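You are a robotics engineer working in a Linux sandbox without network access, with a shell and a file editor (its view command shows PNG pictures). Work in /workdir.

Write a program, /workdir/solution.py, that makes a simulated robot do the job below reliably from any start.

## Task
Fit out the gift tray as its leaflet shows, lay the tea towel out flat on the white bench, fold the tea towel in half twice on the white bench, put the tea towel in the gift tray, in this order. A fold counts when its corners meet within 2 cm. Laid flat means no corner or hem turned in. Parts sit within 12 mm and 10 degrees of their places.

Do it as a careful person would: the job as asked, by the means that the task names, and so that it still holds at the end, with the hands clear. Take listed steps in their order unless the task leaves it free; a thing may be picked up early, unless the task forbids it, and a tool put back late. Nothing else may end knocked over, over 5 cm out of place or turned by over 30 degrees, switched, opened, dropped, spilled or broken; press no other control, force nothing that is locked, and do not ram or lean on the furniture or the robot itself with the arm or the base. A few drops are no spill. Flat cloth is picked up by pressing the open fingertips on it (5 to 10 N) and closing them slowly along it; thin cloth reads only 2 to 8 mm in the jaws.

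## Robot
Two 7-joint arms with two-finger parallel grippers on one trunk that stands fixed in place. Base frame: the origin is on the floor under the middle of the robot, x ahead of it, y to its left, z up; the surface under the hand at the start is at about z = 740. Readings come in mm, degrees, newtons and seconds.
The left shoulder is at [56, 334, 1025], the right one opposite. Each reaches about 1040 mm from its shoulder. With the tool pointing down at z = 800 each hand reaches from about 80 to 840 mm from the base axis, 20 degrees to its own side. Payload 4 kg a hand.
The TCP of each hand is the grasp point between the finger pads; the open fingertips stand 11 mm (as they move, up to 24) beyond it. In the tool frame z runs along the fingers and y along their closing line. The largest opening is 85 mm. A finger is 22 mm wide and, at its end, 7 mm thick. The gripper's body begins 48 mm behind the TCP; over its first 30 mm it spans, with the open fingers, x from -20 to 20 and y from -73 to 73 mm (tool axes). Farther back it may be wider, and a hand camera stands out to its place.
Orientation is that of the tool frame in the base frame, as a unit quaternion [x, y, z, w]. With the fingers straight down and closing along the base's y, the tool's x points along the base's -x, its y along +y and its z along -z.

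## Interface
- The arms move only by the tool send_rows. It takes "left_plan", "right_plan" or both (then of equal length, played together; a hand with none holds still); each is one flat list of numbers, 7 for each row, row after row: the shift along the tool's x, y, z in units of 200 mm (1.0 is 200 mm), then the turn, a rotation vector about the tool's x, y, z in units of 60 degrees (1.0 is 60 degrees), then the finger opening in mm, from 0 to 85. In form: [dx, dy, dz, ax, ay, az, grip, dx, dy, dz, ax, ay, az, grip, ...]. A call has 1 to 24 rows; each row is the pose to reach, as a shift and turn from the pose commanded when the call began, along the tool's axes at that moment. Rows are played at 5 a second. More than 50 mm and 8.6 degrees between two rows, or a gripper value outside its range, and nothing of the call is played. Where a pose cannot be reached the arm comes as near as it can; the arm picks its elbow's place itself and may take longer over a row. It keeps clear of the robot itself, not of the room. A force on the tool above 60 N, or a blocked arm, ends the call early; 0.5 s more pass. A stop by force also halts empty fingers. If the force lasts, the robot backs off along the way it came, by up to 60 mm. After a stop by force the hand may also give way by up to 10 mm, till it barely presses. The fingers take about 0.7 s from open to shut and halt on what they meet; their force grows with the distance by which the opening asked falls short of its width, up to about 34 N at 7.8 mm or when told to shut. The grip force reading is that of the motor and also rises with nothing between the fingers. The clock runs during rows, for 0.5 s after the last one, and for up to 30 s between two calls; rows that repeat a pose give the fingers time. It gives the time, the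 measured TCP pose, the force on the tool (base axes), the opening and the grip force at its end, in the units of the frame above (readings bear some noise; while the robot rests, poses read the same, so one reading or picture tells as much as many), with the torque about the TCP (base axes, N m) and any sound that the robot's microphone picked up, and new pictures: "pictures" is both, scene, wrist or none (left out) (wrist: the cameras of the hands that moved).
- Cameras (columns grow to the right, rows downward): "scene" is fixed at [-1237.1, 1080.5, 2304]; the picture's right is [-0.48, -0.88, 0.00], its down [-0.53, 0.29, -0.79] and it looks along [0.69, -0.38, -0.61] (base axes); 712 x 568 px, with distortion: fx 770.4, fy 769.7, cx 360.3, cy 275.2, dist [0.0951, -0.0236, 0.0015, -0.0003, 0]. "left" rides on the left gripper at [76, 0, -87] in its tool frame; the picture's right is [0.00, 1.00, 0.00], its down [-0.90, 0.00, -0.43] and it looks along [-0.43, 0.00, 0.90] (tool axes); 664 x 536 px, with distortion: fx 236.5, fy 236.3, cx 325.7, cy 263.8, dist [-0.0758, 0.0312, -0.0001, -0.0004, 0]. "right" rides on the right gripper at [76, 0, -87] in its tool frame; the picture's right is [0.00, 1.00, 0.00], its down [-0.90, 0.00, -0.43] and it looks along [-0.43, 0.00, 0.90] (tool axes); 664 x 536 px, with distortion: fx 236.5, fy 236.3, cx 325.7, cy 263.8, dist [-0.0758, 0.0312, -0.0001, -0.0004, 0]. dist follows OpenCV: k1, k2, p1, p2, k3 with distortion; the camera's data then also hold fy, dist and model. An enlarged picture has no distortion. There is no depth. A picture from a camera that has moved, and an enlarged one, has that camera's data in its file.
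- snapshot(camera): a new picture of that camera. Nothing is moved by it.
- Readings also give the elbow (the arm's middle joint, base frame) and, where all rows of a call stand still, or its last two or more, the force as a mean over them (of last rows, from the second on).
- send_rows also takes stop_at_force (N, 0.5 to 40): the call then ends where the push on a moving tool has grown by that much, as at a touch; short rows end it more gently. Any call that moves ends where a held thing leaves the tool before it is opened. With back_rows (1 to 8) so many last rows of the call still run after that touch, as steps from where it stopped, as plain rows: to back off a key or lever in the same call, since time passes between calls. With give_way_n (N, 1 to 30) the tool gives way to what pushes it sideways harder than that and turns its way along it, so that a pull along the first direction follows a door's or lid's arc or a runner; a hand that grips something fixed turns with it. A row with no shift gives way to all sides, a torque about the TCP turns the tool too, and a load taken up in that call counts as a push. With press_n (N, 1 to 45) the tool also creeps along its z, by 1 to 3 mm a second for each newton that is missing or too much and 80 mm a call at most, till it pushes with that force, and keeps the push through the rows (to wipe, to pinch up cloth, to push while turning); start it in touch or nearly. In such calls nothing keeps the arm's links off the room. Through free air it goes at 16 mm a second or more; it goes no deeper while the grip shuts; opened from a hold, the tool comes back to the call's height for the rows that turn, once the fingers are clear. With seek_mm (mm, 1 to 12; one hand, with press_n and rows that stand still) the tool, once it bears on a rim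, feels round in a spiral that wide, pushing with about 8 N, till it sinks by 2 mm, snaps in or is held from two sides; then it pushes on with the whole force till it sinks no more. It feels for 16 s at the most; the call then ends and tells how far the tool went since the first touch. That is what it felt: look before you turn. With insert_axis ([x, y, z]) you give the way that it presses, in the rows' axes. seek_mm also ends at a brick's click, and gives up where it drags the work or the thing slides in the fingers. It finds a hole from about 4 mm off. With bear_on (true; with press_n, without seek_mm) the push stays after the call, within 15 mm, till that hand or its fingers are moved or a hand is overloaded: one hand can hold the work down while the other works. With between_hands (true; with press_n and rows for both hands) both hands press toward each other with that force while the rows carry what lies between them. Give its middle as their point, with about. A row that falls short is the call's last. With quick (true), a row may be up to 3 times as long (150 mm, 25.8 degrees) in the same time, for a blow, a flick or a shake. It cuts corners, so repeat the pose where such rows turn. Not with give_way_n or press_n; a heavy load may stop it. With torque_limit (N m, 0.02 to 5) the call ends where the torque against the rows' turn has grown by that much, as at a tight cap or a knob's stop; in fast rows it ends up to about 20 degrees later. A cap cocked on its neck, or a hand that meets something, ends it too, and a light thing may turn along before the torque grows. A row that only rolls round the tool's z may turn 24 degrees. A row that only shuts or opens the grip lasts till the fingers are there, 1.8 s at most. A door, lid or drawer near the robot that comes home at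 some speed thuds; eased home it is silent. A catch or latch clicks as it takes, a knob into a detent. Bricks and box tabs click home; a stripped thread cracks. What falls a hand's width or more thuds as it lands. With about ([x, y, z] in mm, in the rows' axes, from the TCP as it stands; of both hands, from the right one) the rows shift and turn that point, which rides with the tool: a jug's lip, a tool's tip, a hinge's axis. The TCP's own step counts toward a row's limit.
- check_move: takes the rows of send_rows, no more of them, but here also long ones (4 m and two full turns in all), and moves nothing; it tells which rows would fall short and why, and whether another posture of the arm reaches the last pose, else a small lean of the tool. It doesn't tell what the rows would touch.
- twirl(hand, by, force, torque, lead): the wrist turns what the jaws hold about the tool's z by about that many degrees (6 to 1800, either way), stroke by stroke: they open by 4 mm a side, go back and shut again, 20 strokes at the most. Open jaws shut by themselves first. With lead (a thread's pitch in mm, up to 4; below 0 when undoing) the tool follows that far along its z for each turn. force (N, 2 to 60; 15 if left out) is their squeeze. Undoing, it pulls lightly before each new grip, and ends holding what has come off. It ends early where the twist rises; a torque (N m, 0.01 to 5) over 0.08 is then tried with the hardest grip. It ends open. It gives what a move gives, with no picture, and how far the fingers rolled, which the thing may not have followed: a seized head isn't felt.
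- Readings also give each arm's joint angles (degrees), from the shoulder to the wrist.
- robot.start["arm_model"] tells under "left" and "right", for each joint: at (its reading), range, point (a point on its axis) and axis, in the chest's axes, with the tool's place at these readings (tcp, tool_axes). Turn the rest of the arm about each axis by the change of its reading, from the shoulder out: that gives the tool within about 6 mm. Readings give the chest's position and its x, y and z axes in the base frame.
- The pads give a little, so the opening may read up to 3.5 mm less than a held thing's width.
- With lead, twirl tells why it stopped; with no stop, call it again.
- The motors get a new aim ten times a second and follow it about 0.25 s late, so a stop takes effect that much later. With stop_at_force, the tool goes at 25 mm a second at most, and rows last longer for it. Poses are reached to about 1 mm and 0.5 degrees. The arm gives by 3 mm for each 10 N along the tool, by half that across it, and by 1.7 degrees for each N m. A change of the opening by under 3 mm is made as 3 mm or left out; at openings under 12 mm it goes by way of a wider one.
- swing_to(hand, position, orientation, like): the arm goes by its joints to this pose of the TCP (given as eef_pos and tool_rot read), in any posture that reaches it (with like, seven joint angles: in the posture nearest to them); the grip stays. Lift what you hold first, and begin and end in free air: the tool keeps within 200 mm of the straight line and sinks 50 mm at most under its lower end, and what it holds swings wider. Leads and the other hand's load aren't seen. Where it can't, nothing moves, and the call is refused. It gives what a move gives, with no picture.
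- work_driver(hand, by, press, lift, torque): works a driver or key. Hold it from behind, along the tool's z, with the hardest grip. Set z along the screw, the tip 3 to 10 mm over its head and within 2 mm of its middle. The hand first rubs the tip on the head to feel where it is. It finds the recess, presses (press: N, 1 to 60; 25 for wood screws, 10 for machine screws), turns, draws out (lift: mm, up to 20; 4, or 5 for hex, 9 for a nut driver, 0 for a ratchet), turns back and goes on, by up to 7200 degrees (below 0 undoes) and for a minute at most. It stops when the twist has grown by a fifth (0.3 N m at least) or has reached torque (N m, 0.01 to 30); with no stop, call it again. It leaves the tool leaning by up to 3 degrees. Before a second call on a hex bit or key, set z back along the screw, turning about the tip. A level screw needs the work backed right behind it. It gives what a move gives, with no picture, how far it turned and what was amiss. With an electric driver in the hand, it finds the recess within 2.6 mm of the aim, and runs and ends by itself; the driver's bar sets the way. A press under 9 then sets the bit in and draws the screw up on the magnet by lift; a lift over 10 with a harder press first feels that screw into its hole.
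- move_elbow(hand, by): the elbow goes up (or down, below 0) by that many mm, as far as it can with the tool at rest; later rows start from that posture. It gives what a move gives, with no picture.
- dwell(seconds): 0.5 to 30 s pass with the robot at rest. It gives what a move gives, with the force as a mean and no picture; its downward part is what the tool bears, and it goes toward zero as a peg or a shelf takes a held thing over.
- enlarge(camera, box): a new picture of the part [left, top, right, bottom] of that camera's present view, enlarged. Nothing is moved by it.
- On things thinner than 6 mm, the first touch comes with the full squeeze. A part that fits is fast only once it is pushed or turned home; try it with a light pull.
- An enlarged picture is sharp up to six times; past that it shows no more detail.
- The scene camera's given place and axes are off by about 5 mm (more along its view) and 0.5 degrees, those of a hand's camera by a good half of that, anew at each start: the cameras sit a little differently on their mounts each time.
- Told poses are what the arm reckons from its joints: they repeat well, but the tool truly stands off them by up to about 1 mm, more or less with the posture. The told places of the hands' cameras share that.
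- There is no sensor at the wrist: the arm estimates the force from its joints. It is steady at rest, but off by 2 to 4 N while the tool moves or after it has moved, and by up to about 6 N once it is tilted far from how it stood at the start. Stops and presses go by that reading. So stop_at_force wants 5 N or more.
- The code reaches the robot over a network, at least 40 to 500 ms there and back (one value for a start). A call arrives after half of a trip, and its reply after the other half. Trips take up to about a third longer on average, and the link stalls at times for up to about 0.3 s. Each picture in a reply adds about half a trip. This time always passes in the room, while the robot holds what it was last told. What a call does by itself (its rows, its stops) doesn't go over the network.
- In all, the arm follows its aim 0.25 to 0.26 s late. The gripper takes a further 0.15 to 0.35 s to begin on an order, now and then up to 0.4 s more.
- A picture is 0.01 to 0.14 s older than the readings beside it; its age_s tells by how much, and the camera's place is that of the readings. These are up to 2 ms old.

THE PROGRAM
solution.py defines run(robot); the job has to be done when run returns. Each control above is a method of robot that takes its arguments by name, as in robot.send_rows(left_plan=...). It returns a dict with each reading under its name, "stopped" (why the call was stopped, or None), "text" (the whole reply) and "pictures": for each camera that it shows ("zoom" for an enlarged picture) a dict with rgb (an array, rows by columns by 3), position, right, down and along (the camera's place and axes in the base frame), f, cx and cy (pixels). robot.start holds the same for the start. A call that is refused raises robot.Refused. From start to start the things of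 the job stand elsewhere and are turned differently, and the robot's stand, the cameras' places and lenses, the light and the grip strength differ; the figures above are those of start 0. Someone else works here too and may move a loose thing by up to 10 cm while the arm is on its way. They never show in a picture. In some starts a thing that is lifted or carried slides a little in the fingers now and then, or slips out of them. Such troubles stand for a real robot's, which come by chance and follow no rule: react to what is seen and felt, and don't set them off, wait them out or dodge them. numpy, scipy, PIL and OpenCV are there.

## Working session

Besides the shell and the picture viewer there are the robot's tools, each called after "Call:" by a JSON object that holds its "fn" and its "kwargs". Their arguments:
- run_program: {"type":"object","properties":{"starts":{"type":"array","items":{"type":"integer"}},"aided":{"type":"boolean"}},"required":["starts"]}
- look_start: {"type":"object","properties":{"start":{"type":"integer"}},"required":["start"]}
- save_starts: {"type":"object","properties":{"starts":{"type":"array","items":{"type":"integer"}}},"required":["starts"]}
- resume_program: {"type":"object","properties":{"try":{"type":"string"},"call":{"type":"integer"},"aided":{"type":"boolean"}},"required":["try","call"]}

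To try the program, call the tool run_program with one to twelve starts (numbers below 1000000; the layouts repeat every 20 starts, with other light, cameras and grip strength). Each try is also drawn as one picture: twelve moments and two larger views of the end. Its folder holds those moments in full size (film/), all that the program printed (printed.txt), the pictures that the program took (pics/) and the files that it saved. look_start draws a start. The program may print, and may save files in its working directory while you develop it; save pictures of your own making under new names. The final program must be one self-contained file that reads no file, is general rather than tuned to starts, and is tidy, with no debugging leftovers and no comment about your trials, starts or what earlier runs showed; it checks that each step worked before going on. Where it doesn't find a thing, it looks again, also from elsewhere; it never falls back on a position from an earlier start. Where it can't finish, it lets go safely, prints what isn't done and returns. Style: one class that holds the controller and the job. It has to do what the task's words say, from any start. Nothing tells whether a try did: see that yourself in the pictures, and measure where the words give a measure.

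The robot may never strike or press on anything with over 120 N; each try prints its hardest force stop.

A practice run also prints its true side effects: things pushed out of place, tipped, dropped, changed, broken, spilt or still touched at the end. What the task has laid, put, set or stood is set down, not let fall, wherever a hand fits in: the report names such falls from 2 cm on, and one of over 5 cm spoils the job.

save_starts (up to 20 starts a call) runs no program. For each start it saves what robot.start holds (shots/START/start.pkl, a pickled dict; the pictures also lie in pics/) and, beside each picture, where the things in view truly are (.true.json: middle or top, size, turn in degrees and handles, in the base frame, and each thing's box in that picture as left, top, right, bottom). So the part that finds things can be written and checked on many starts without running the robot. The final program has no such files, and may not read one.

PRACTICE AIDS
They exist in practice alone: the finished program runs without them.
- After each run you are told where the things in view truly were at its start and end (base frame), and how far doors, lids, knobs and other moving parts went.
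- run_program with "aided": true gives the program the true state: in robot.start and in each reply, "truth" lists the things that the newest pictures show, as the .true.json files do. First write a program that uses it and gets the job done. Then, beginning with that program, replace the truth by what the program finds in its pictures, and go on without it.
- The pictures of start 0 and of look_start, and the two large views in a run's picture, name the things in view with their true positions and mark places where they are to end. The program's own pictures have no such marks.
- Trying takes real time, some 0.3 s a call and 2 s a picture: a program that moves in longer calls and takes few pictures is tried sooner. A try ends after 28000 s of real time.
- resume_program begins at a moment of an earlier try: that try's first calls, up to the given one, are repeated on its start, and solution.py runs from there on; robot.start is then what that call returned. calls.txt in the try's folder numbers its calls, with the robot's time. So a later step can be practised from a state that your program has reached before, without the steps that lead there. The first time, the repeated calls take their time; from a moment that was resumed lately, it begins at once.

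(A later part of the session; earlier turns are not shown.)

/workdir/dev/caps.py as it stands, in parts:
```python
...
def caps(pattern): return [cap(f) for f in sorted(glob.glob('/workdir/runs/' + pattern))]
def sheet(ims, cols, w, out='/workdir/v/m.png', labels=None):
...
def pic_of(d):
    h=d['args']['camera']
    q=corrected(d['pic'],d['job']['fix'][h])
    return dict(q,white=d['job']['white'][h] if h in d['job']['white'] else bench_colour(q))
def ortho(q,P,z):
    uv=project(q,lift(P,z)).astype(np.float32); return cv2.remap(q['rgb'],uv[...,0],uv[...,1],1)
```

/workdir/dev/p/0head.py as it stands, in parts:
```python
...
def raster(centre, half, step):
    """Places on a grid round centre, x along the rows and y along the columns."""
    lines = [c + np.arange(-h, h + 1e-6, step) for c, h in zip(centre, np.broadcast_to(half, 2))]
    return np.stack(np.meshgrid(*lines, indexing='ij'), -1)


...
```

```bash
cd /workdir; for k in 0 1 2 3; do echo "=== $k"; sed -n '/^END/,$p' runs/046_start$k/log.txt; done
```

```text
=== 0
END t 204.2 -90.0 ('div', '[0,70,10]', 0) ('pink', '[76,105,10]', 0) ('blue', '[-17,106,10]', 0) ('yellow', '[-92,104,10]', 0)
bench 230.1947464166065 57.36760105871092 484.00000000000006 variant 0
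    foot [-22.  455.8]
#98 t213 look [252,211] a-7 [] | 0.27 [[148,316,1],[80,187,1],[316,192,1],[224,364,1]] [145,195,89,236,208,228]
#100   pinch l [210,326] y125 l0 c3:41 w [3.6]
#104 t239 lookR 436
#106   pinch r [216,194] y206 l0 c1:39 w [2.7]
      stretch 392 -> 449
#119 t273 lookR 442
#120 t276 take_top_hem () -> False
#123 t283 look [222,443] a5 ['383/45', '172/256'] | 0.53 [[112,370,1],[297,50,2],[105,119,1],[257,482,30]] [369,394,185,204,251,434]
#125   pinch l [147,352] y216 l0 c0:39 r [299,79] y198 l0 c1:29 w [2.7, 8.4]
      stretch 301 -> 302 LAY x347
#132 t316 look [280,372] a0 ['364/64', '304/124'] | 0.61 [[4,419,1],[15,54,1],[85,175,1],[287,374,1]] [365,283,286,139,257,419]
#134   pinch l [256,367] y255 l0 c3:32 w [2.7]
#138 t343 lookR 432
#140   pinch r [131,189] y291 l0 c1:21 w [3.6]
      stretch 393 -> 426
#150 t373 lookR 452
#151 t376 take_top_hem () -> False
#154 t384 look [255,433] a28 ['265/163'] | 0.58 [[36,345,1],[326,63,3],[192,78,1],[247,452,1]] [404,378,236,134,309,396]
#156   pinch l [237,454] y118 l0 c3:10 w [2.7]
#160 t408 lookR 439
#162   pinch r [285,205] y301 l28 c1:41 w [3.1]
      stretch 395 -> 444
#174 t442 lookR 460
#175 t445 take_top_hem () -> False
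#178 t453 look [207,451] a12 ['265/163', '201/227'] | 0.51 [[76,353,1],[279,33,1],[179,80,1],[252,453,1]] [378,380,202,110,291,420]
#180   pinch l [244,456] y293 l0 c3:9 w [4.4]
#184 t481 lookR 415
#188   pinch l [285,234] y144 l0 c1:40 w [4.0]
#192 t517 lookR 342
#196   pinch l [260,305] y143 l0 c3:18 w [4.8]
#200 t550 lookR 346
#204   pinch l [169,276] y122 l0 c1:51 w [3.1]
#208 t583 lookR 422
#210   pinch r [106,217] y315 l0 c0:60 w [3.6]
      stretch 371 -> 428
#223 t623 lookR 449
#225   pinch r [148,184] y167 l0 c3:44 w [2.7]
#225 t636 take_top_hem () -> True
      stretch 281 -> 306 LAY x347
#235 t659 look [296,406] a8 ['409/19', '201/227'] | 0.85 [[326,52,5],[251,444,4],[12,328,17],[52,102,2]] 
#237   pinch l [239,416] y191 l0 c1:30 r [292,80] y208 l0 c0:44 w [2.7, 2.7]
      stretch 322 -> 323 LAY x91
#244 t694 look [302,427] a0 ['400/28', '399/29'] | 0.93 [[336,25,2],[326,422,1],[23,438,2],[61,49,1]] 
#246   pinch l [42,400] y185 l6 c2:42 w [3.1]
#250 t721 lookR 438
#252   pinch r [251,201] y241 l4 c0:28 w [4.8]
      stretch 391 -> 400
#259 t747 lookR 430
#261   pinch r [177,115] y159 l0 c3:31 w [2.7]
#261 t759 take_top_hem () -> True
      stretch 313 -> 322 LAY x346
#269 t781 look [292,420] a0 ['412/16', '342/86'] | 0.87 [[290,1,10],[283,403,1],[3,402,1],[46,64,1]] 
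#271   pinch l [277,384] y174 l0 c1:20 r [255,25] y268 l0 c0:42 w [4.0, 2.7]
      stretch 348 -> 357 LAY x92
#279 t816 look [299,427] a2 ['410/18', '166/262'] | 0.91 [[342,39,1],[313,431,1],[25,448,9],[64,31,1]] 
#281   pinch l [313,411] y187 l0 c1:20 r [321,72] y187 l0 c0:39 w [4.0, 2.7]
      stretch 330 -> 331 LAY x90
#288 t850 look [303,427] a-1 ['415/16', '406/22'] | 0.94 [[332,27,1],[319,419,1],[29,455,8],[51,32,1]] 
#290   pinch l [43,417] y177 l6 c2:40 r [30,72] y192 l0 c3:45 w [2.7, 3.6]
      stretch 334 -> 343 LAY x348
#298 t886 look [294,416] a1 ['418/13', '261/167'] | 0.87 [[311,4,2],[290,410,1],[12,428,5],[69,55,1]] 
#300   pinch l [286,390] y182 l0 c1:20 r [275,26] y267 l0 c0:42 w [4.8, 3.6]
      stretch 343 -> 352 LAY x90
#308 t921 look [303,421] a2 ['407/21', '297/131'] | 0.9 [[340,37,1],[307,427,1],[19,448,7],[63,40,1]] 
#310   pinch l [306,405] y186 l0 c1:22 r [320,70] y185 l0 c0:38 w [2.7, 2.3]
      stretch 326 -> 335 LAY x89
STUCK the tea towel isn't laid flat
=== 1
END t 215.8 -90.0 ('div', '[-1,70,10]', 0) ('pink', '[75,104,10]', 0) ('blue', '[-18,104,10]', 0) ('yellow', '[-93,103,10]', 0)
bench 183.3377579868109 5.336976325579599 486.0 variant 1
    foot [ 20. 344.]
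#99 t225 look [208,198] a-11 [] | 0.26 [[247,310,1],[172,187,1],[393,195,24],[308,341,1]] [144,170,68,222,187,205]
#101   pinch l [358,166] y170 l13 c2:45 w [2.8]
#105 t248 lookR 331
#109   pinch l [196,294] y243 l0 c0:42 w [2.8]
#113 t281 lookR 435
#115   pinch r [177,188] y232 l0 c2:40 w [2.3]
      stretch 397 -> 486
#132 t321 lookR 496
#133 t324 take_top_hem () -> False
#136 t331 look [223,495] a10 ['260/168', '116/312'] | 0.53 [[268,487,17],[101,183,2],[319,21,1],[59,320,3]] [347,396,267,271,469,143]
#138   pinch l [308,59] y221 l0 c2:39 w [2.3]
#142 t354 lookR 419
#146   pinch l [160,203] y114 l0 c0:45 w [2.8]
#150 t387 lookR 414
#154   pinch l [166,204] y101 l0 c2:41 w [2.8]
#158 t422 lookR 339
#162   pinch l [222,295] y132 l0 c3:24 w [4.8]
#166 t452 lookR 269
#168 !! no corner of the tea towel was found
#174 t473 look [122,279] a11 ['126/302'] | 0.24 [[195,557,28],[144,420,39],[241,346,14],[168,577,39]] [146,243,35,124,216,158]
#176   pinch l [209,375] y203 l0 c2:43 w [2.3]
#180 t500 lookR 458
#182   pinch r [180,170] y314 l0 c0:41 w [4.4]
      stretch 412 -> 445
#193 t534 lookR 458
#194 t537 take_top_hem () -> False
#197 t544 look [242,479] a2 ['224/204', '110/318'] | 0.51 [[294,20,1],[48,285,1],[256,491,46],[172,134,1]] [361,369,166,296,474,195]
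      [board [397 559 748] y-89 t0]
#199   pinch l [264,483] y249 l15 c2:11 w [2.3]
#203 t572 lookR 465
#205   pinch r [225,154] y285 l0 c0:43 w [3.7]
      stretch 437 -> 470
#215 t608 lookR 480
#216 t611 take_top_hem () -> False
#219 t619 look [250,493] a11 ['376/52'] | 0.58 [[298,26,2],[43,307,5],[246,500,47],[138,151,1]] [379,368,203,283,478,182]
#221   pinch l [81,295] y225 l18 c1:40 r [311,90] y210 l0 c0:65 w [1.6, 2.1]
      stretch 302 -> 319 LAY x342
#232 t655 look [293,398] a-9 ['341/87', '328/100'] | 0.77 [[9,33,1],[47,382,1],[311,380,17],[222,0,1]] [351,390,215,264,460,420]
#234   pinch l [291,344] y172 l0 c2:41 w [2.8]
#238 t683 lookR 387
#242   pinch l [187,234] y109 l0 c0:61 w [3.7]
#246 t716 lookR 347
#250   pinch l [79,297] y179 l14 c2:45 w [3.2]
#254 t752 lookR 347
#258   pinch l [254,298] y174 l0 c3:42 w [10.8]
#262 t780 lookR 312
#264 !! no corner of the tea towel was found
#269 t798 look [145,328] a18 ['240/188'] | 0.3 [[169,540,26],[243,306,29],[245,306,1],[189,564,32]] [245,265,31,28,247,263]
#271   pinch l [272,339] y203 l0 c2:42 w [3.2]
#275 t825 lookR 398
#279   pinch l [243,239] y165 l0 c3:40 w [2.8]
#283 t859 lookR 371
#287   pinch l [227,265] y152 l0 c1:14 w [3.7]
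#291 t893 lookR 381
#295   pinch l [259,251] y113 l0 c0:50 w [4.4]
#299 t928 lookR 431
#301   pinch r [243,224] y225 l0 c2:57 w [2.8]
      stretch 371 -> 428
#314 t964 lookR 454
#316   pinch r [120,176] y330 l0 c1:33 w [2.8]
#316 t979 take_top_hem () -> True
      stretch 305 -> 330 LAY x342
#330 t1015 look [297,420] a5 ['421/7', '257/171'] | 0.89 [[-4,356,10],[15,46,1],[310,42,1],[250,459,1]] 
#332   pinch l [238,424] y196 l0 c3:37 r [292,79] y185 l0 c2:40 w [3.2, 0.0]
TIME UP
#335   pinch r [291,87] y185 l0 c2:35 w [58.4]
=== 2
END t 193.3 -90.0 ('div', '[0,70,10]', 0) ('pink', '[76,106,10]', 0) ('blue', '[-18,105,10]', 0) ('yellow', '[-91,105,10]', 0)
bench 181.88460830437833 104.67986455150594 466.0 variant 0
    foot [ -2.  381.8]
#99 t202 look [243,212] a0 [] | 0.27 [[179,327,1],[102,199,1],[332,218,1],[223,362,1]] [149,180,56,230,187,203]
#101   pinch l [334,190] y182 l3 c2:28 w [3.6]
#106 t228 lookR 380
#110   pinch l [191,246] y230 l0 c0:41 w [2.9]
#115 t261 lookR 470
#117   pinch r [203,159] y321 l0 c2:41 w [2.9]
      stretch 427 -> 492
#133 t302 lookR 388
#135   pinch r [190,188] y171 l0 c2:39 w [3.2]
#135 t313 take_top_hem () -> True
      stretch 330 -> 339 LAY x346
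#144 t336 look [312,414] a0 ['402/26', '387/41'] | 0.91 [[9,425,15],[9,38,1],[257,12,1],[317,419,7]] 
#146   pinch l [299,382] y179 l0 c3:40 r [291,51] y165 l0 c2:52 w [2.9, 4.0]
      stretch 316 -> 317 LAY x90
#153 t369 look [304,427] a-4 ['430/3', '400/28'] | 0.94 [[39,452,11],[9,21,1],[320,9,1],[322,418,2]] 
#155   pinch l [54,415] y177 l6 c0:39 r [26,58] y182 l0 c1:40 w [0.0, 6.0]
#158   pinch l [53,407] y177 l8 c0:35 w [4.4]
      stretch 341 -> 342 LAY x348
#165 t415 look [295,424] a0 ['424/4', '359/69'] | 0.93 [[-7,413,0],[13,24,1],[294,6,1],[302,433,3]] 
#167   pinch l [282,396] y177 l0 c3:41 r [259,26] y265 l0 c2:39 w [2.3, 3.2]
      stretch 346 -> 371 LAY x89
#177 t449 look [281,430] a3 ['401/27'] | 0.86 [[28,434,1],[67,77,1],[348,29,1],[321,435,3]] 
#179   pinch l [53,409] y183 l6 c0:35 w [3.6]
#184 t477 lookR 448
#186   pinch r [229,184] y240 l1 c2:46 w [3.6]
      stretch 405 -> 430
#195 t507 lookR 458
#197   pinch r [212,127] y164 l0 c1:41 w [3.6]
#197 t519 take_top_hem () -> True
      stretch 327 -> 352 LAY x347
#207 t542 look [298,427] a0 ['429/1', '373/55'] | 0.93 [[-10,422,7],[5,50,1],[302,8,1],[299,441,5]] 
#209   pinch l [282,401] y181 l0 c3:42 r [264,27] y266 l0 c2:42 w [3.2, 3.2]
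      stretch 343 -> 376 LAY x91
#220 t577 look [279,428] a3 ['400/28'] | 0.86 [[64,448,1],[64,78,1],[348,36,1],[318,433,1]] 
#222   pinch l [56,415] y181 l6 c0:33 w [6.0]
#227 t605 lookR 430
#231   pinch l [296,221] y149 l0 c2:37 w [4.0]
#236 t635 lookR 368
#240   pinch l [153,254] y113 l1 c0:45 w [3.2]
#245 t668 lookR 429
#247   pinch r [275,212] y221 l10 c2:38 w [10.4]
      stretch 386 -> 499
#267 t704 lookR 506
#269   pinch r [147,179] y159 l0 c1:40 w [2.9]
#269 t715 take_top_hem () -> True
      stretch 344 -> 393 LAY x347
#282 t740 look [297,403] a0 ['405/23', '394/34'] | 0.91 [[-15,409,9],[13,31,1],[303,0,24],[272,401,1]] 
#284   pinch l [272,376] y183 l0 c3:24 r [268,24] y273 l0 c2:41 w [3.2, 3.2]
      stretch 345 -> 354 LAY x89
#292 t773 look [280,423] a4 ['418/12'] | 0.86 [[45,426,1],[81,56,3],[353,20,5],[310,423,1]] 
#294   pinch l [307,400] y181 l0 c3:22 r [334,55] y184 l2 c2:39 w [3.2, 3.6]
      stretch 334 -> 335 LAY x89
#301 t805 look [292,421] a0 ['409/19', '112/316'] | 0.86 [[48,440,1],[44,66,1],[330,17,1],[313,413,1]] 
#303   pinch l [309,391] y176 l0 c3:21 r [310,54] y183 l0 c2:41 w [2.9, 6.0]
      stretch 327 -> 328 LAY x91
#310 t836 look [292,424] a0 ['379/49', '136/292'] | 0.88 [[43,437,1],[45,62,1],[335,26,1],[311,392,3]] 
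#312   pinch l [31,70] y186 l15 c1:15 w [3.6]
#317 t865 lookR 370
#321   pinch l [260,261] y139 l0 c3:26 w [2.9]
#326 t899 lookR 400
#330   pinch l [204,230] y131 l0 c1:55 w [2.0]
#335 t934 lookR 431
#337   pinch r [191,197] y230 l1 c3:31 w [3.2]
      stretch 387 -> 420
#347 t960 lookR 447
#349   pinch r [107,118] y165 l0 c3:21 w [2.9]
#349 t971 take_top_hem () -> True
      stretch 348 -> 381 LAY x348
#360 t995 look [285,424] a0 ['379/49', '113/315'] | 0.81 [[296,46,1],[196,376,1],[43,412,2],[19,35,1]] 
#362   pinch l [227,380] y198 l0 c1:31 r [291,79] y183 l0 c0:33 w [0.0, 4.0]
#365   pinch l [229,373] y198 l0 c1:36 w [6.4]
      stretch 288 -> 289 LAY x90
STUCK the tea towel isn't laid flat
=== 3
END t 192.3 -90.0 ('div', '[-1,71,10]', 0) ('pink', '[77,105,10]', 0) ('blue', '[-17,104,10]', 0) ('yellow', '[-89,105,10]', 0)
bench 183.1689801559172 154.84400672414992 474.0 variant 0
#103 t201 look [197,242] a32 ['103/325'] | 0.27 [[277,356,1],[172,262,1],[407,235,14],[329,391,16]] [140,174,64,236,178,203]
#105   pinch l [306,359] y292 l0 c0:29 w [3.6]
#110 t225 lookR 413
#114   pinch l [222,221] y147 l0 c1:40 w [3.2]
#119 t260 lookR 407
#123   pinch l [209,226] y148 l0 c0:37 w [2.4]
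#128 t289 lookR 371
#132   pinch l [232,262] y203 l0 c1:3 w [2.8]
#137 t322 lookR 410
#139   pinch r [274,249] y224 l25 c3:68 w [5.2]
      stretch 350 -> 391
#150 t347 lookR 434
#151 t350 take_top_hem () -> False
#154 t357 look [201,426] a1 ['425/3'] | 0.59 [[132,4,10],[106,434,1],[170,408,1],[267,36,1]] [430,384,139,69,405,429]
#156   pinch l [126,396] y180 l0 c1:43 r [166,25] y270 l0 c0:40 w [2.4, 2.4]
      stretch 344 -> 377 LAY x347
#168 t397 look [297,438] a0 ['428/16', '312/116'] | 0.9 [[4,34,1],[0,452,1],[308,435,1],[246,5,1]] 
#170   pinch l [287,399] y175 l0 c2:41 r [244,27] y264 l0 c3:21 w [3.2, 2.4]
      stretch 344 -> 377 LAY x90
#181 t435 look [274,438] a-0 ['421/7', '243/185'] | 0.85 [[47,18,11],[44,439,1],[324,453,1],[299,29,1]] 
#183   pinch l [64,402] y178 l0 c1:41 r [62,52] y180 l0 c0:37 w [2.8, 3.2]
      stretch 345 -> 354 LAY x347
#191 t471 look [306,433] a0 ['427/16', '406/22'] | 0.93 [[-4,26,1],[3,439,1],[315,445,1],[272,15,1]] 
#193   pinch l [297,406] y180 l0 c2:42 r [288,50] y175 l0 c3:39 w [3.2, 3.2]
      stretch 343 -> 344 LAY x89
#200 t503 look [277,432] a-3 ['420/16'] | 0.85 [[23,19,1],[75,442,1],[324,441,1],[291,16,1]] 
#202   pinch l [306,402] y182 l0 c2:42 r [307,54] y176 l0 c3:41 w [2.8, 2.4]
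      stretch 340 -> 349 LAY x90
#210 t537 look [291,427] a0 ['402/26'] | 0.89 [[28,0,1],[64,430,1],[320,443,1],[290,46,1]] 
#212   pinch l [66,26] y93 l9 c0:45 w [2.8]
#217 t561 lookR 432
#221   pinch l [269,225] y230 l0 c2:56 w [3.6]
#226 t597 lookR 390
#230   pinch l [188,237] y132 l0 c3:15 w [4.1]
#235 t632 lookR 379
#239   pinch l [152,242] y112 l0 c1:79 w [3.2]
#244 t667 lookR 347
#246 !! no corner of the tea towel was found
#251 t683 look [166,350] a19 ['228/200', '108/320'] | 0.31 [[296,329,9],[184,507,41],[139,440,3],[315,282,23]] [212,237,52,89,192,260]
#253   pinch l [284,303] y200 l0 c0:28 w [4.8]
#258 t709 lookR 392
#262   pinch l [192,236] y225 l0 c1:38 w [2.4]
#267 t737 lookR 386
#271   pinch l [240,263] y128 l0 c0:37 w [2.8]
#276 t770 lookR 330
#280   pinch l [192,298] y139 l0 c1:49 w [3.2]
#285 t803 lookR 337
#287 !! no corner of the tea towel was found
#293 t820 look [138,356] a20 ['120/308'] | 0.28 [[205,306,2],[123,501,15],[204,491,22],[201,306,5]] [211,185,5,81,186,210]
#295   pinch l [180,349] y178 l0 c3:48 w [6.0]
#300 t847 lookR 324
#304   pinch l [210,305] y247 l0 c1:8 w [6.0]
   #305 stopped: in row 19 (left hand): the force on the tool passed its limit at 60 N (the readings are from after the
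#305 !! the tea towel was lost on the way
#312 t886 look [169,163] a21 [] | 0.17 [[130,320,1],[154,254,29],[198,237,4],[184,204,1]] [75,35,127,53,107,64]
#314   pinch l [130,298] y284 l0 c0:21 w [8.0]
#319 t911 lookR 503
#321   pinch r [278,135] y255 l8 c2:41 w [2.8]
      stretch 461 -> 494
#331 t941 lookR 504
#333   pinch r [141,175] y251 l1 c1:21 w [4.8]
#333 t953 take_top_hem () -> True
      stretch 343 -> 376 LAY x348
#344 t978 look [294,410] a0 ['396/32', '324/104'] | 0.91 [[7,434,6],[-6,43,10],[281,1,27],[289,400,19]] 
#346   pinch l [283,367] y179 l0 c3:33 r [244,25] y269 l0 c2:44 w [2.8, 2.4]
      stretch 332 -> 333 LAY x90
#353 t1010 look [277,429] a3 ['389/39'] | 0.83 [[22,401,7],[105,60,1],[346,29,6],[297,416,14]] 
#355   pinch l [320,59] y192 l0 c2:39 w [2.8]
#360 t1036 lookR 423
#364   pinch l [215,211] y149 l0 c0:8 w [7.6]
#369 t1067 lookR 382
#373   pinch l [169,239] y113 l0 c2:14 w [4.3]
#378 t1101 lookR 350
TIME UP
#382   pinch l [230,290] y153 l0 c3:22 w [46.1]
```

```bash
cd /workdir; grep -c FLAT runs/046_start*/log.txt; cd dev; python3 lk.py 046_start0 '[0:30]' 5
```

```text
runs/046_start0/log.txt:0
runs/046_start1/log.txt:0
runs/046_start10/log.txt:0
runs/046_start13/log.txt:0
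runs/046_start14/log.txt:0
runs/046_start17/log.txt:0
runs/046_start2/log.txt:0
runs/046_start3/log.txt:0
runs/046_start6/log.txt:0
runs/046_start7/log.txt:0
runs/046_start8/log.txt:0
runs/046_start9/log.txt:0
```

View /workdir/v/m.png

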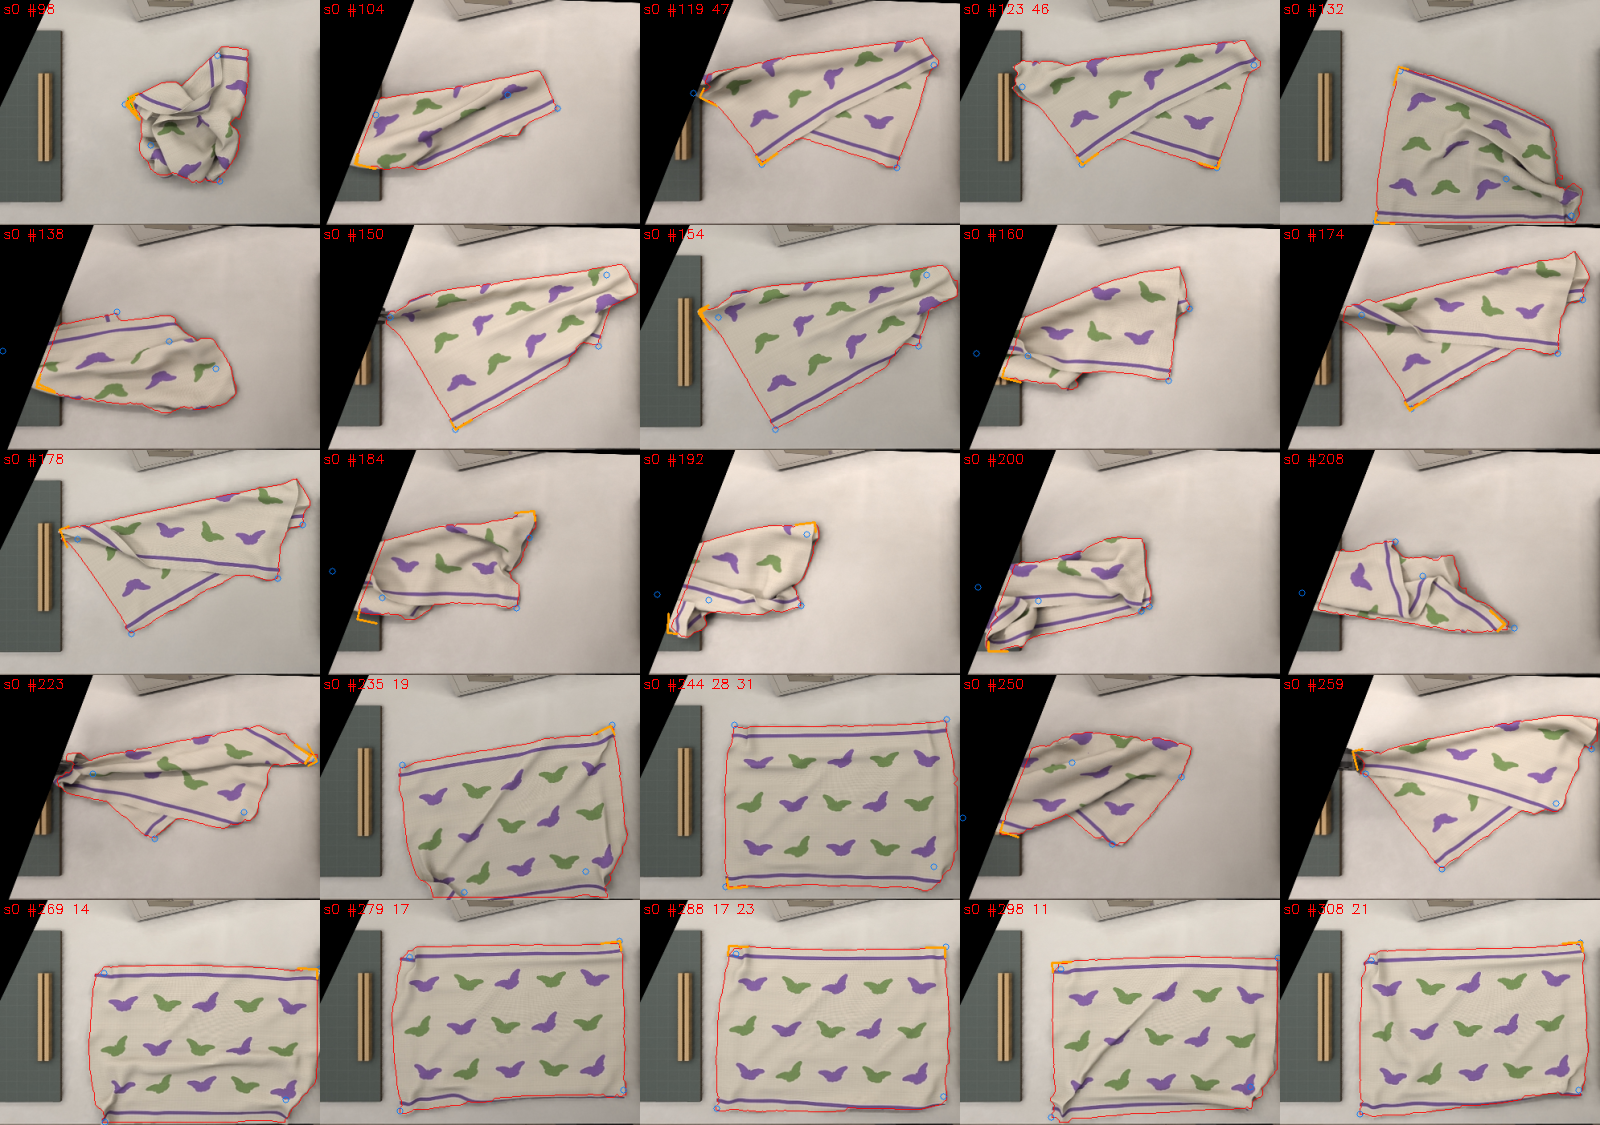

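```bash
cd /workdir; for k in 6 7 8 9 10 13 14 17; do echo "=== $k"; sed -n '/^END/,$p' runs/046_start$k/log.txt | grep -v "pinch\|lookR" | cut -c1-150; done
```

```text
=== 6
END t 192.1 -91.0 ('div', '[1,71,10]', 0) ('pink', '[77,105,10]', 0) ('blue', '[-16,106,10]', 0) ('yellow', '[-90,107,10]', 0)
bench 181.17347644988968 10.102128641319325 482.0 variant 1
    foot [ 11.  353.1]
#97 t200 look [192,209] a-6 [] | 0.24 [[277,329,1],[182,222,1],[397,181,17],[334,350,1]] [143,181,60,219,191,198]
    foot [-28.  441.2]
#129 !! no corner of the tea towel was found
#135 t329 look [168,365] a5 ['237/191'] | 0.36 [[219,545,11],[220,221,1],[290,243,1],[181,556,14]] [324,331,39,73,310,337]
      stretch 415 -> 472
#181 t487 take_top_hem () -> False
#184 t493 look [226,490] a8 ['295/133', '104/324'] | 0.52 [[232,488,17],[72,186,7],[319,29,1],[112,314,1]] [341,352,211,292,467,134]
      stretch 209 -> 210 LAY x334
#195 t529 look [297,286] a-4 ['296/132', '262/166'] | 0.58 [[313,354,2],[155,149,1],[-29,72,1],[17,346,1]] [258,278,296,200,444,240]
#227 !! no corner of the tea towel was found
#233 t663 look [194,373] a7 ['136/292', '104/324'] | 0.4 [[179,563,17],[122,244,7],[232,236,1],[123,385,1]] [324,184,187,110,331,141]
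#265 !! no corner of the tea towel was found
#270 t791 look [177,327] a15 ['264/164'] | 0.33 [[197,519,36],[125,300,10],[222,301,5],[138,441,5]] [231,163,102,97,221,141]
#302 !! no corner of the tea towel was found
#307 t912 look [150,381] a22 ['196/232'] | 0.35 [[149,475,3],[301,239,2],[182,288,1],[156,576,26]] [280,290,103,128,189,367]
TIME UP
=== 7
END t 241.5 -90.0 ('div', '[-1,71,10]', 0) ('pink', '[77,104,10]', 0) ('blue', '[-16,104,10]', 0) ('yellow', '[-90,104,10]', 0)
bench 181.4549936635505 2.84550135245064 488.0 variant 1
    foot [  1.  384.1]
#107 t252 look [163,219] a0 ['103/325'] | 0.22 [[309,303,1],[221,187,1],[392,173,51],[364,325,3]] [145,161,59,178,162,198]
      [leaflet [675 108 873] y-91 t0]
    foot [  2.  394.2]
#139 !! no corner of the tea towel was found
#144 t398 look [140,320] a18 ['163/265', '140/288'] | 0.29 [[222,579,17],[158,272,1],[178,374,3],[93,550,7]] [314,195,132,103,210,285]
      stretch 380 -> 381
#179 t533 take_top_hem () -> False
#182 t541 look [287,422] a9 ['314/114'] | 0.73 [[237,40,1],[238,388,23],[-18,323,2],[195,1,1]] [348,386,57,265,381,390]
      stretch 224 -> 225 LAY x347
#194 t585 look [314,304] a7 ['300/128', '237/191'] | 0.63 [[316,100,1],[287,401,1],[9,347,1],[105,88,1]] [302,276,211,283,394,362]
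#203 !! the tea towel was lost on the way
#210 t644 look [135,196] a2 [] | 0.16 [[252,354,1],[135,296,1],[139,301,24],[121,178,3]] [130,126,219,23,126,118]
      stretch 431 -> 496
#258 t828 take_top_hem () -> True
      stretch 317 -> 350 LAY x347
#271 t857 look [304,427] a0 ['427/2', '416/17'] | 0.96 [[313,8,1],[300,437,1],[-6,431,19],[15,13,1]] 
#274 !! the tea towel was lost on the way
#281 t889 look [214,175] a-2 ['108/320'] | 0.22 [[170,310,1],[190,292,16],[194,309,19],[84,188,1]] [30,164,149,17,30,149]
      stretch 398 -> 447
#318 t1034 take_top_hem () -> False
#321 t1041 look [219,475] a4 ['185/243', '148/280'] | 0.47 [[265,445,19],[265,119,1],[310,10,1],[72,305,3]] [326,379,238,117,437,268]
TIME UP
=== 8
END t 183.3 -90.0 ('div', '[1,70,10]', 0) ('pink', '[77,105,10]', 0) ('blue', '[-16,105,10]', 0) ('yellow', '[-91,106,10]', 0)
bench 232.5134843446735 5.507538262827097 472.0 variant 0
#97 t191 look [227,269] a-4 [] | 0.29 [[231,349,1],[138,248,1],[354,208,10],[305,385,1]] [137,183,82,219,187,216]
      [leaflet [703 234 873] y-92 t0]
      [leaflet [706 233 873] y-93 t0]
#108 t215 look [223,236] a-8 ['144/284'] | 0.32 [[231,349,1],[138,248,1],[356,208,1],[324,394,1]] [137,188,103,221,188,236]
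      stretch 429 -> 494
#131 t275 take_top_hem () -> False
#134 t281 look [261,483] a11 ['400/28'] | 0.58 [[40,327,1],[341,54,1],[141,209,1],[244,554,7]] [406,360,305,253,155,509]
      stretch 319 -> 336 LAY x345
#145 t315 look [289,420] a-1 ['381/47', '202/226'] | 0.88 [[-2,440,1],[17,34,1],[278,24,1],[307,431,1]] 
      stretch 404 -> 477
#185 t444 take_top_hem () -> False
#188 t451 look [222,495] a7 ['260/168', '108/320'] | 0.48 [[284,512,46],[79,183,4],[303,24,4],[101,305,1]] [389,346,279,274,490,124]
#220 !! no corner of the tea towel was found
#226 t580 look [175,342] a3 ['258/170'] | 0.36 [[205,619,8],[271,348,1],[166,239,1],[204,609,9]] [279,372,10,151,382,269]
      stretch 409 -> 474
#249 t642 take_top_hem () -> False
#252 t649 look [264,426] a43 ['286/142', '215/213'] | 0.48 [[329,34,5],[44,337,1],[243,464,32],[268,169,1]] [415,297,148,238,439,280]
#255 !! the tea towel was lost on the way
#262 t680 look [220,177] a-16 [] | 0.22 [[90,275,1],[165,295,14],[149,235,6],[260,264,8]] [78,114,170,62,71,100]
#294 !! no corner of the tea towel was found
#299 t806 look [151,312] a7 ['166/262'] | 0.28 [[162,289,1],[68,553,26],[100,563,21],[258,297,8]] [281,309,96,33,281,319]
#331 !! no corner of the tea towel was found
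#337 t943 look [150,303] a-10 ['198/230', '124/304'] | 0.3 [[200,333,2],[182,583,35],[238,544,8],[181,332,1]] [252,219,19,73,214,253]
   #362 stopped: in row 2 (left hand): the held thing left the tool
      stretch 431 -> 488
#363 !! the tea towel was lost on the way
TIME UP
=== 9
END t 207.0 -90.0 ('div', '[-1,70,10]', 0) ('pink', '[77,105,10]', 0) ('blue', '[-16,105,10]', 0) ('yellow', '[-89,105,10]', 0)
bench 182.24378392874291 156.2294247752161 468.0 variant 1
    foot [ 14.  347.4]
#102 t216 look [250,223] a-3 [] | 0.31 [[188,307,1],[117,187,1],[363,172,1],[277,354,5]] [139,201,100,246,221,231]
      stretch 411 -> 436
#122 t277 take_top_hem () -> False
#125 t284 look [203,462] a12 ['269/159'] | 0.49 [[99,365,1],[304,26,5],[187,69,6],[233,475,13]] [396,408,173,124,308,454]
      stretch 385 -> 450
#149 t345 take_top_hem () -> False
#152 t352 look [214,474] a3 ['237/191', '114/314'] | 0.49 [[222,477,17],[160,223,15],[329,20,11],[90,296,5]] [261,365,224,264,469,101]
      stretch 352 -> 425
#204 t525 take_top_hem () -> False
#208 t534 look [275,400] a36 ['397/31'] | 0.54 [[289,426,17],[187,176,19],[268,24,2],[27,344,6]] [270,400,274,173,402,232]
      stretch 319 -> 336 LAY x344
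#221 t575 look [300,420] a0 ['415/15', '367/61'] | 0.91 [[316,418,3],[265,21,1],[8,15,4],[32,420,1]] 
      stretch 331 -> 340 LAY x88
#233 t615 look [299,421] a1 ['351/77', '194/234'] | 0.88 [[326,431,1],[277,64,10],[32,1,3],[79,416,1]] 
      stretch 385 -> 426
#264 t719 take_top_hem () -> True
      stretch 313 -> 330 LAY x344
#276 t747 look [304,417] a0 ['417/14', '405/23'] | 0.94 [[2,422,16],[25,31,8],[308,-1,11],[292,409,1]] 
      stretch 344 -> 369 LAY x90
#290 t795 look [293,435] a2 ['420/11', '299/129'] | 0.91 [[47,448,3],[96,61,1],[343,22,1],[308,429,1]] 
      stretch 336 -> 337 LAY x90
#301 t831 look [299,428] a-0 ['402/26', '350/78'] | 0.9 [[54,445,3],[67,62,1],[325,14,3],[305,403,1]] 
#337 !! no corner of the tea towel was found
#343 t975 look [134,350] a7 [] | 0.29 [[197,250,5],[143,609,30],[193,551,9],[244,335,11]] [363,221,97,79,301,292]
TIME UP
=== 10
END t 415.6 -90.0 ('div', '[0,70,10]', 0) ('pink', '[77,104,10]', 0) ('blue', '[-17,101,10]', 0) ('yellow', '[-94,17,25]', 90)
bench 182.45008027816982 106.74337017560954 442.00000000000006 variant 0
    foot [-20. 424.]
#219 t424 look [165,226] a11 ['117/311'] | 0.23 [[297,307,1],[213,191,1],[426,170,68],[354,350,14]] [143,201,72,224,199,212]
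      [leaflet [676 289 873] y-78 t0]
    foot [-21.  433.9]
#255 !! no corner of the tea towel was found
#260 t567 look [209,323] a-1 ['285/143', '133/295'] | 0.41 [[135,558,33],[75,297,1],[242,253,1],[168,376,24]] [269,145,185,172,324,124]
   #275 stopped: in row 2 (left hand): the held thing left the tool
      stretch 437 -> 470
#276 !! the tea towel was lost on the way
#284 t639 look [232,130] a-19 ['154/274'] | 0.17 [[138,181,13],[263,105,1],[66,236,1],[227,178,3]] [146,171,89,236,91,81]
      stretch 387 -> 428
#306 t711 take_top_hem () -> True
      stretch 291 -> 300 LAY x346
#315 t734 look [303,397] a0 ['403/25', '277/151'] | 0.86 [[301,45,1],[301,446,1],[16,359,1],[16,40,1]] 
   #321 stopped: in row 2 (right hand): the held thing left the tool
      stretch 326 -> 343 LAY x88
#322 !! the tea towel was lost on the way
#329 t777 look [157,172] a-34 [] | 0.16 [[176,220,2],[187,259,22],[193,259,1],[79,250,1]] [45,114,101,21,42,110]
#365 !! no corner of the tea towel was found
#371 t915 look [145,364] a18 ['148/280'] | 0.31 [[175,534,25],[138,301,1],[193,228,1],[119,355,1]] [237,146,189,91,307,57]
#407 !! no corner of the tea towel was found
#412 t1055 look [158,326] a2 ['258/170'] | 0.35 [[226,533,17],[222,269,14],[229,305,1],[220,508,12]] [264,203,26,38,228,239]
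      stretch 377 -> 474
TIME UP
=== 13
END t 218.6 -90.0 ('div', '[0,71,10]', 0) ('pink', '[75,105,10]', 0) ('blue', '[-18,106,10]', 0) ('yellow', '[-92,105,10]', 0)
bench 231.68849058864168 6.158751359637563 470.0 variant 0
    foot [-13.  442.7]
#109 t227 look [244,220] a0 [] | 0.3 [[228,351,1],[148,238,1],[384,229,1],[310,402,2]] [138,188,96,236,198,230]
      stretch 380 -> 405
#135 t311 take_top_hem () -> False
#138 t317 look [228,449] a9 ['232/196'] | 0.46 [[272,427,1],[222,103,4],[325,0,1],[47,266,1]] [327,385,276,146,431,239]
      stretch 404 -> 437
#158 t381 take_top_hem () -> True
      stretch 318 -> 335 LAY x346
#167 t402 look [234,394] a0 ['396/32', '327/101'] | 0.71 [[222,7,1],[183,412,4],[37,369,22],[36,76,2]] [406,293,198,153,407,366]
      stretch 345 -> 362 LAY x89
#178 t437 look [279,395] a-1 ['390/38'] | 0.8 [[298,48,1],[283,435,1],[55,439,1],[42,56,6]] 
#210 !! no corner of the tea towel was found
#215 t562 look [137,315] a-5 [] | 0.34 [[165,679,1],[89,383,1],[132,338,2],[88,660,1]] [305,324,79,62,342,277]
#247 !! no corner of the tea towel was found
#253 t690 look [162,379] a-13 ['181/247', '107/321'] | 0.32 [[139,538,37],[229,331,1],[136,209,9],[146,481,37]] [228,273,57,153,330,175]
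#285 !! no corner of the tea towel was found
#290 t814 look [161,327] a-3 ['179/249'] | 0.34 [[260,528,14],[228,282,1],[85,255,8],[168,570,33]] [248,326,102,145,324,295]
#322 !! no corner of the tea towel was found
#327 t941 look [193,345] a10 ['189/239', '133/295'] | 0.37 [[241,370,1],[137,228,9],[255,297,10],[191,572,7]] [176,282,208,136,74,348]
TIME UP
=== 14
END t 259.6 -90.0 ('div', '[-1,71,10]', 0) ('pink', '[76,105,10]', 0) ('blue', '[-17,105,10]', 0) ('yellow', '[-92,105,10]', 0)
bench 181.95815898791204 4.5855804879552124 496.0 variant 1
    foot [  9.  392.9]
#132 t268 look [229,220] a0 [] | 0.3 [[256,337,1],[183,217,1],[413,223,12],[326,375,1]] [140,175,79,230,194,213]
      stretch 378 -> 419
#169 t399 take_top_hem () -> True
      stretch 313 -> 330 LAY x347
#183 t430 look [304,421] a0 ['423/5', '366/62'] | 0.95 [[300,434,7],[308,2,1],[1,11,3],[48,369,4]] 
      stretch 348 -> 373 LAY x91
#197 t467 look [275,431] a3 ['405/23'] | 0.85 [[320,422,1],[348,32,1],[104,13,1],[44,395,15]] 
   #200 stopped: in row 3 (left hand): the held thing left the tool
#200 !! the tea towel was lost on the way
#207 t500 look [213,277] a27 [] | 0.31 [[273,127,7],[193,158,29],[170,152,2],[110,352,23]] [88,209,278,35,106,211]
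      stretch 374 -> 439
#238 t595 take_top_hem () -> False
#241 t602 look [203,481] a12 ['244/184'] | 0.45 [[321,12,19],[144,295,1],[264,456,19],[137,166,1]] [334,317,240,201,447,129]
#273 !! no corner of the tea towel was found
#279 t734 look [155,347] a10 ['116/312'] | 0.33 [[195,637,35],[240,255,4],[224,311,1],[221,370,7]] [385,59,269,58,329,116]
#311 !! no corner of the tea towel was found
#316 t869 look [192,267] a0 ['197/231'] | 0.32 [[205,645,19],[221,371,3],[92,386,17],[280,401,1]] [274,189,255,130,282,66]
      stretch 347 -> 428
#366 t1036 take_top_hem () -> True
      stretch 287 -> 304 LAY x347
#379 t1066 look [283,386] a6 ['318/110', '125/303'] | 0.71 [[288,56,1],[211,386,10],[68,361,15],[26,56,1]] [338,308,262,145,376,378]
      stretch 240 -> 241 LAY x91
#390 t1101 look [299,336] a2 ['252/176'] | 0.66 [[296,111,1],[256,344,1],[-4,377,1],[46,84,1]] [236,297,251,263,401,334]
TIME UP
=== 17
END t 197.6 -90.0 ('div', '[1,70,10]', 0) ('pink', '[77,105,10]', 0) ('blue', '[-16,105,10]', 0) ('yellow', '[-91,104,10]', 0)
bench 232.42325630599657 6.156660251903844 486.0 variant 1
#105 t205 look [204,252] a37 [] | 0.27 [[185,254,1],[118,123,1],[337,149,2],[239,309,5]] [147,187,77,220,184,221]
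#137 !! no corner of the tea towel was found
#143 t332 look [146,370] a4 ['163/265', '102/326'] | 0.32 [[189,211,8],[206,495,27],[183,585,41],[237,234,3]] [285,357,53,93,375,263]
      stretch 390 -> 447
#165 t385 take_top_hem () -> False
#168 t391 look [255,454] a14 ['405/23'] | 0.56 [[35,306,1],[347,49,10],[135,168,5],[261,457,21]] [404,315,272,243,170,417]
      stretch 325 -> 334 LAY x348
#180 t425 look [297,435] a0 ['423/5', '347/81'] | 0.94 [[-16,398,-7],[10,14,10],[305,18,1],[288,445,1]] 
      stretch 342 -> 351 LAY x88
#192 t459 look [295,429] a2 ['422/6', '354/74'] | 0.92 [[16,429,1],[39,8,11],[328,17,2],[326,422,1]] 
      stretch 335 -> 336 LAY x348
#203 t493 look [301,435] a0 ['402/26', '375/53'] | 0.9 [[15,407,1],[5,42,9],[300,19,2],[271,401,1]] 
      stretch 385 -> 426
#239 t601 take_top_hem () -> False
#242 t608 look [242,453] a8 ['267/161'] | 0.52 [[284,64,5],[52,309,1],[278,443,26],[209,149,1]] [337,303,113,263,379,224]
      stretch 382 -> 423
#270 t691 take_top_hem () -> False
#274 t701 look [302,412] a43 ['273/155'] | 0.56 [[293,38,1],[28,291,1],[235,507,24],[214,137,1]] [366,371,126,300,473,241]
#306 !! no corner of the tea towel was found
#311 t823 look [124,317] a15 ['161/267'] | 0.26 [[137,300,1],[92,498,21],[138,594,41],[199,293,9]] [204,308,62,108,296,231]
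#343 !! no corner of the tea towel was found
#348 t946 look [186,259] a0 ['145/283'] | 0.27 [[263,320,17],[173,526,28],[105,492,11],[133,374,1]] [225,121,141,77,233,159]
TIME UP
```

```bash
cd /workdir/dev; python3 lk.py 046_start2,046_start3 '(144,153,165,177,207,220,282,292,301,310,168,181,191,200,210,344)' 4
```

```text
(no output)
```

View /workdir/v/m.png

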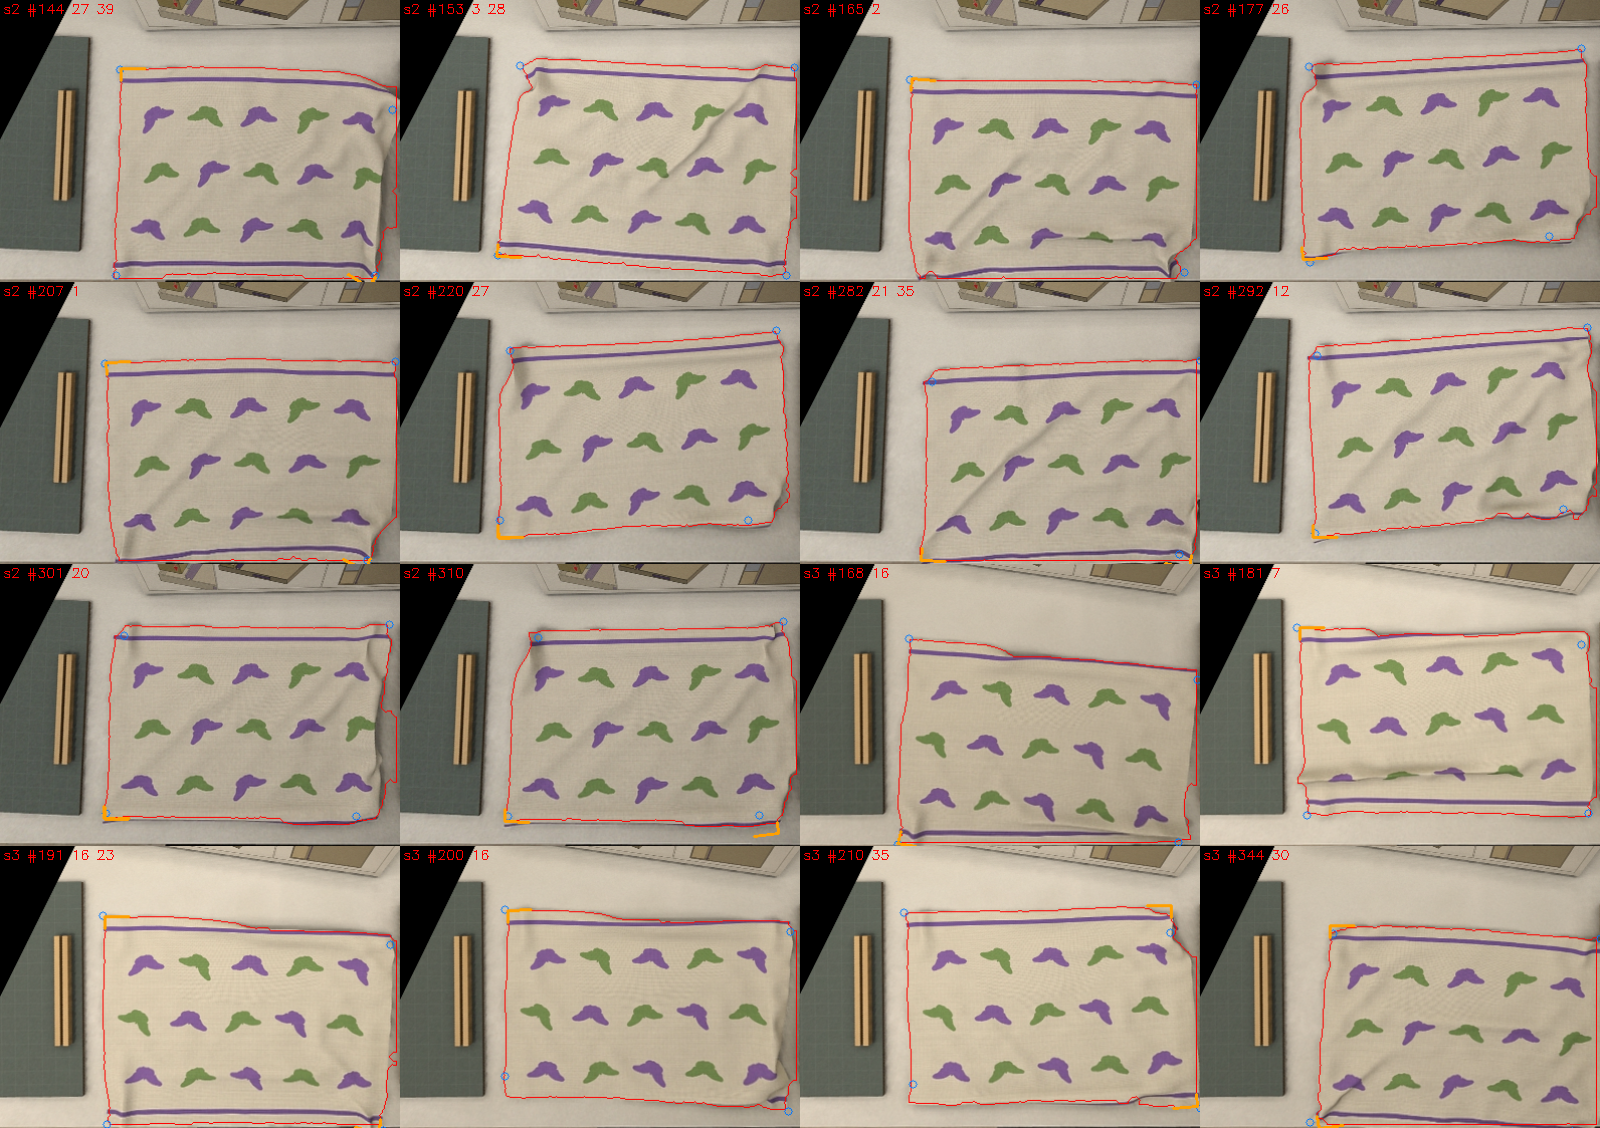

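```bash
cd /workdir/dev; python3 lk.py 046_start7,046_start9,046_start14,046_start17,046_start1,046_start10 '(271,221,233,276,290,301,183,197,180,192,203,330,315)' 4; cp ../v/m.png ../v/m1.png
cat > t21.py <<'E'
from caps import *
ims=[];lab=[]
for run,call,k in (('046_start2',153,1),('046_start2',165,1),('046_start2',177,1),('046_start2',207,1),('046_start2',220,1),('046_start0',244,3),('046_start0',269,3),('046_start0',279,3),('046_start0',288,3),('046_start0',298,3),('046_start0',244,1),('046_start0',269,1),('046_start0',279,1),('046_start0',288,1),('046_start0',298,1),('046_start3',168,3),('046_start3',181,3),('046_start3',191,3),('046_start3',200,3),('046_start3',210,3)):
    d=[d for d in caps(run+'/cap*look*') if d['call']==call][0]; q=pic_of(d); c=np.array(d['truth']['tea towel']['own_corners'][k])
    P=raster(c[:2],75,0.5); im=ortho(q,P,743).copy(); cv2.circle(im,(150,150),4,(0,120,255),1); ims.append(np.clip((im[::-1,::-1].astype(float)-60)*1.7,0,255)); lab.append('%s #%d c%d z%d'%(run[4:],call,k,c[2]-740))
sheet(ims,5,320,labels=lab)
E
python3 t21.py
```

```text
(no output)
```

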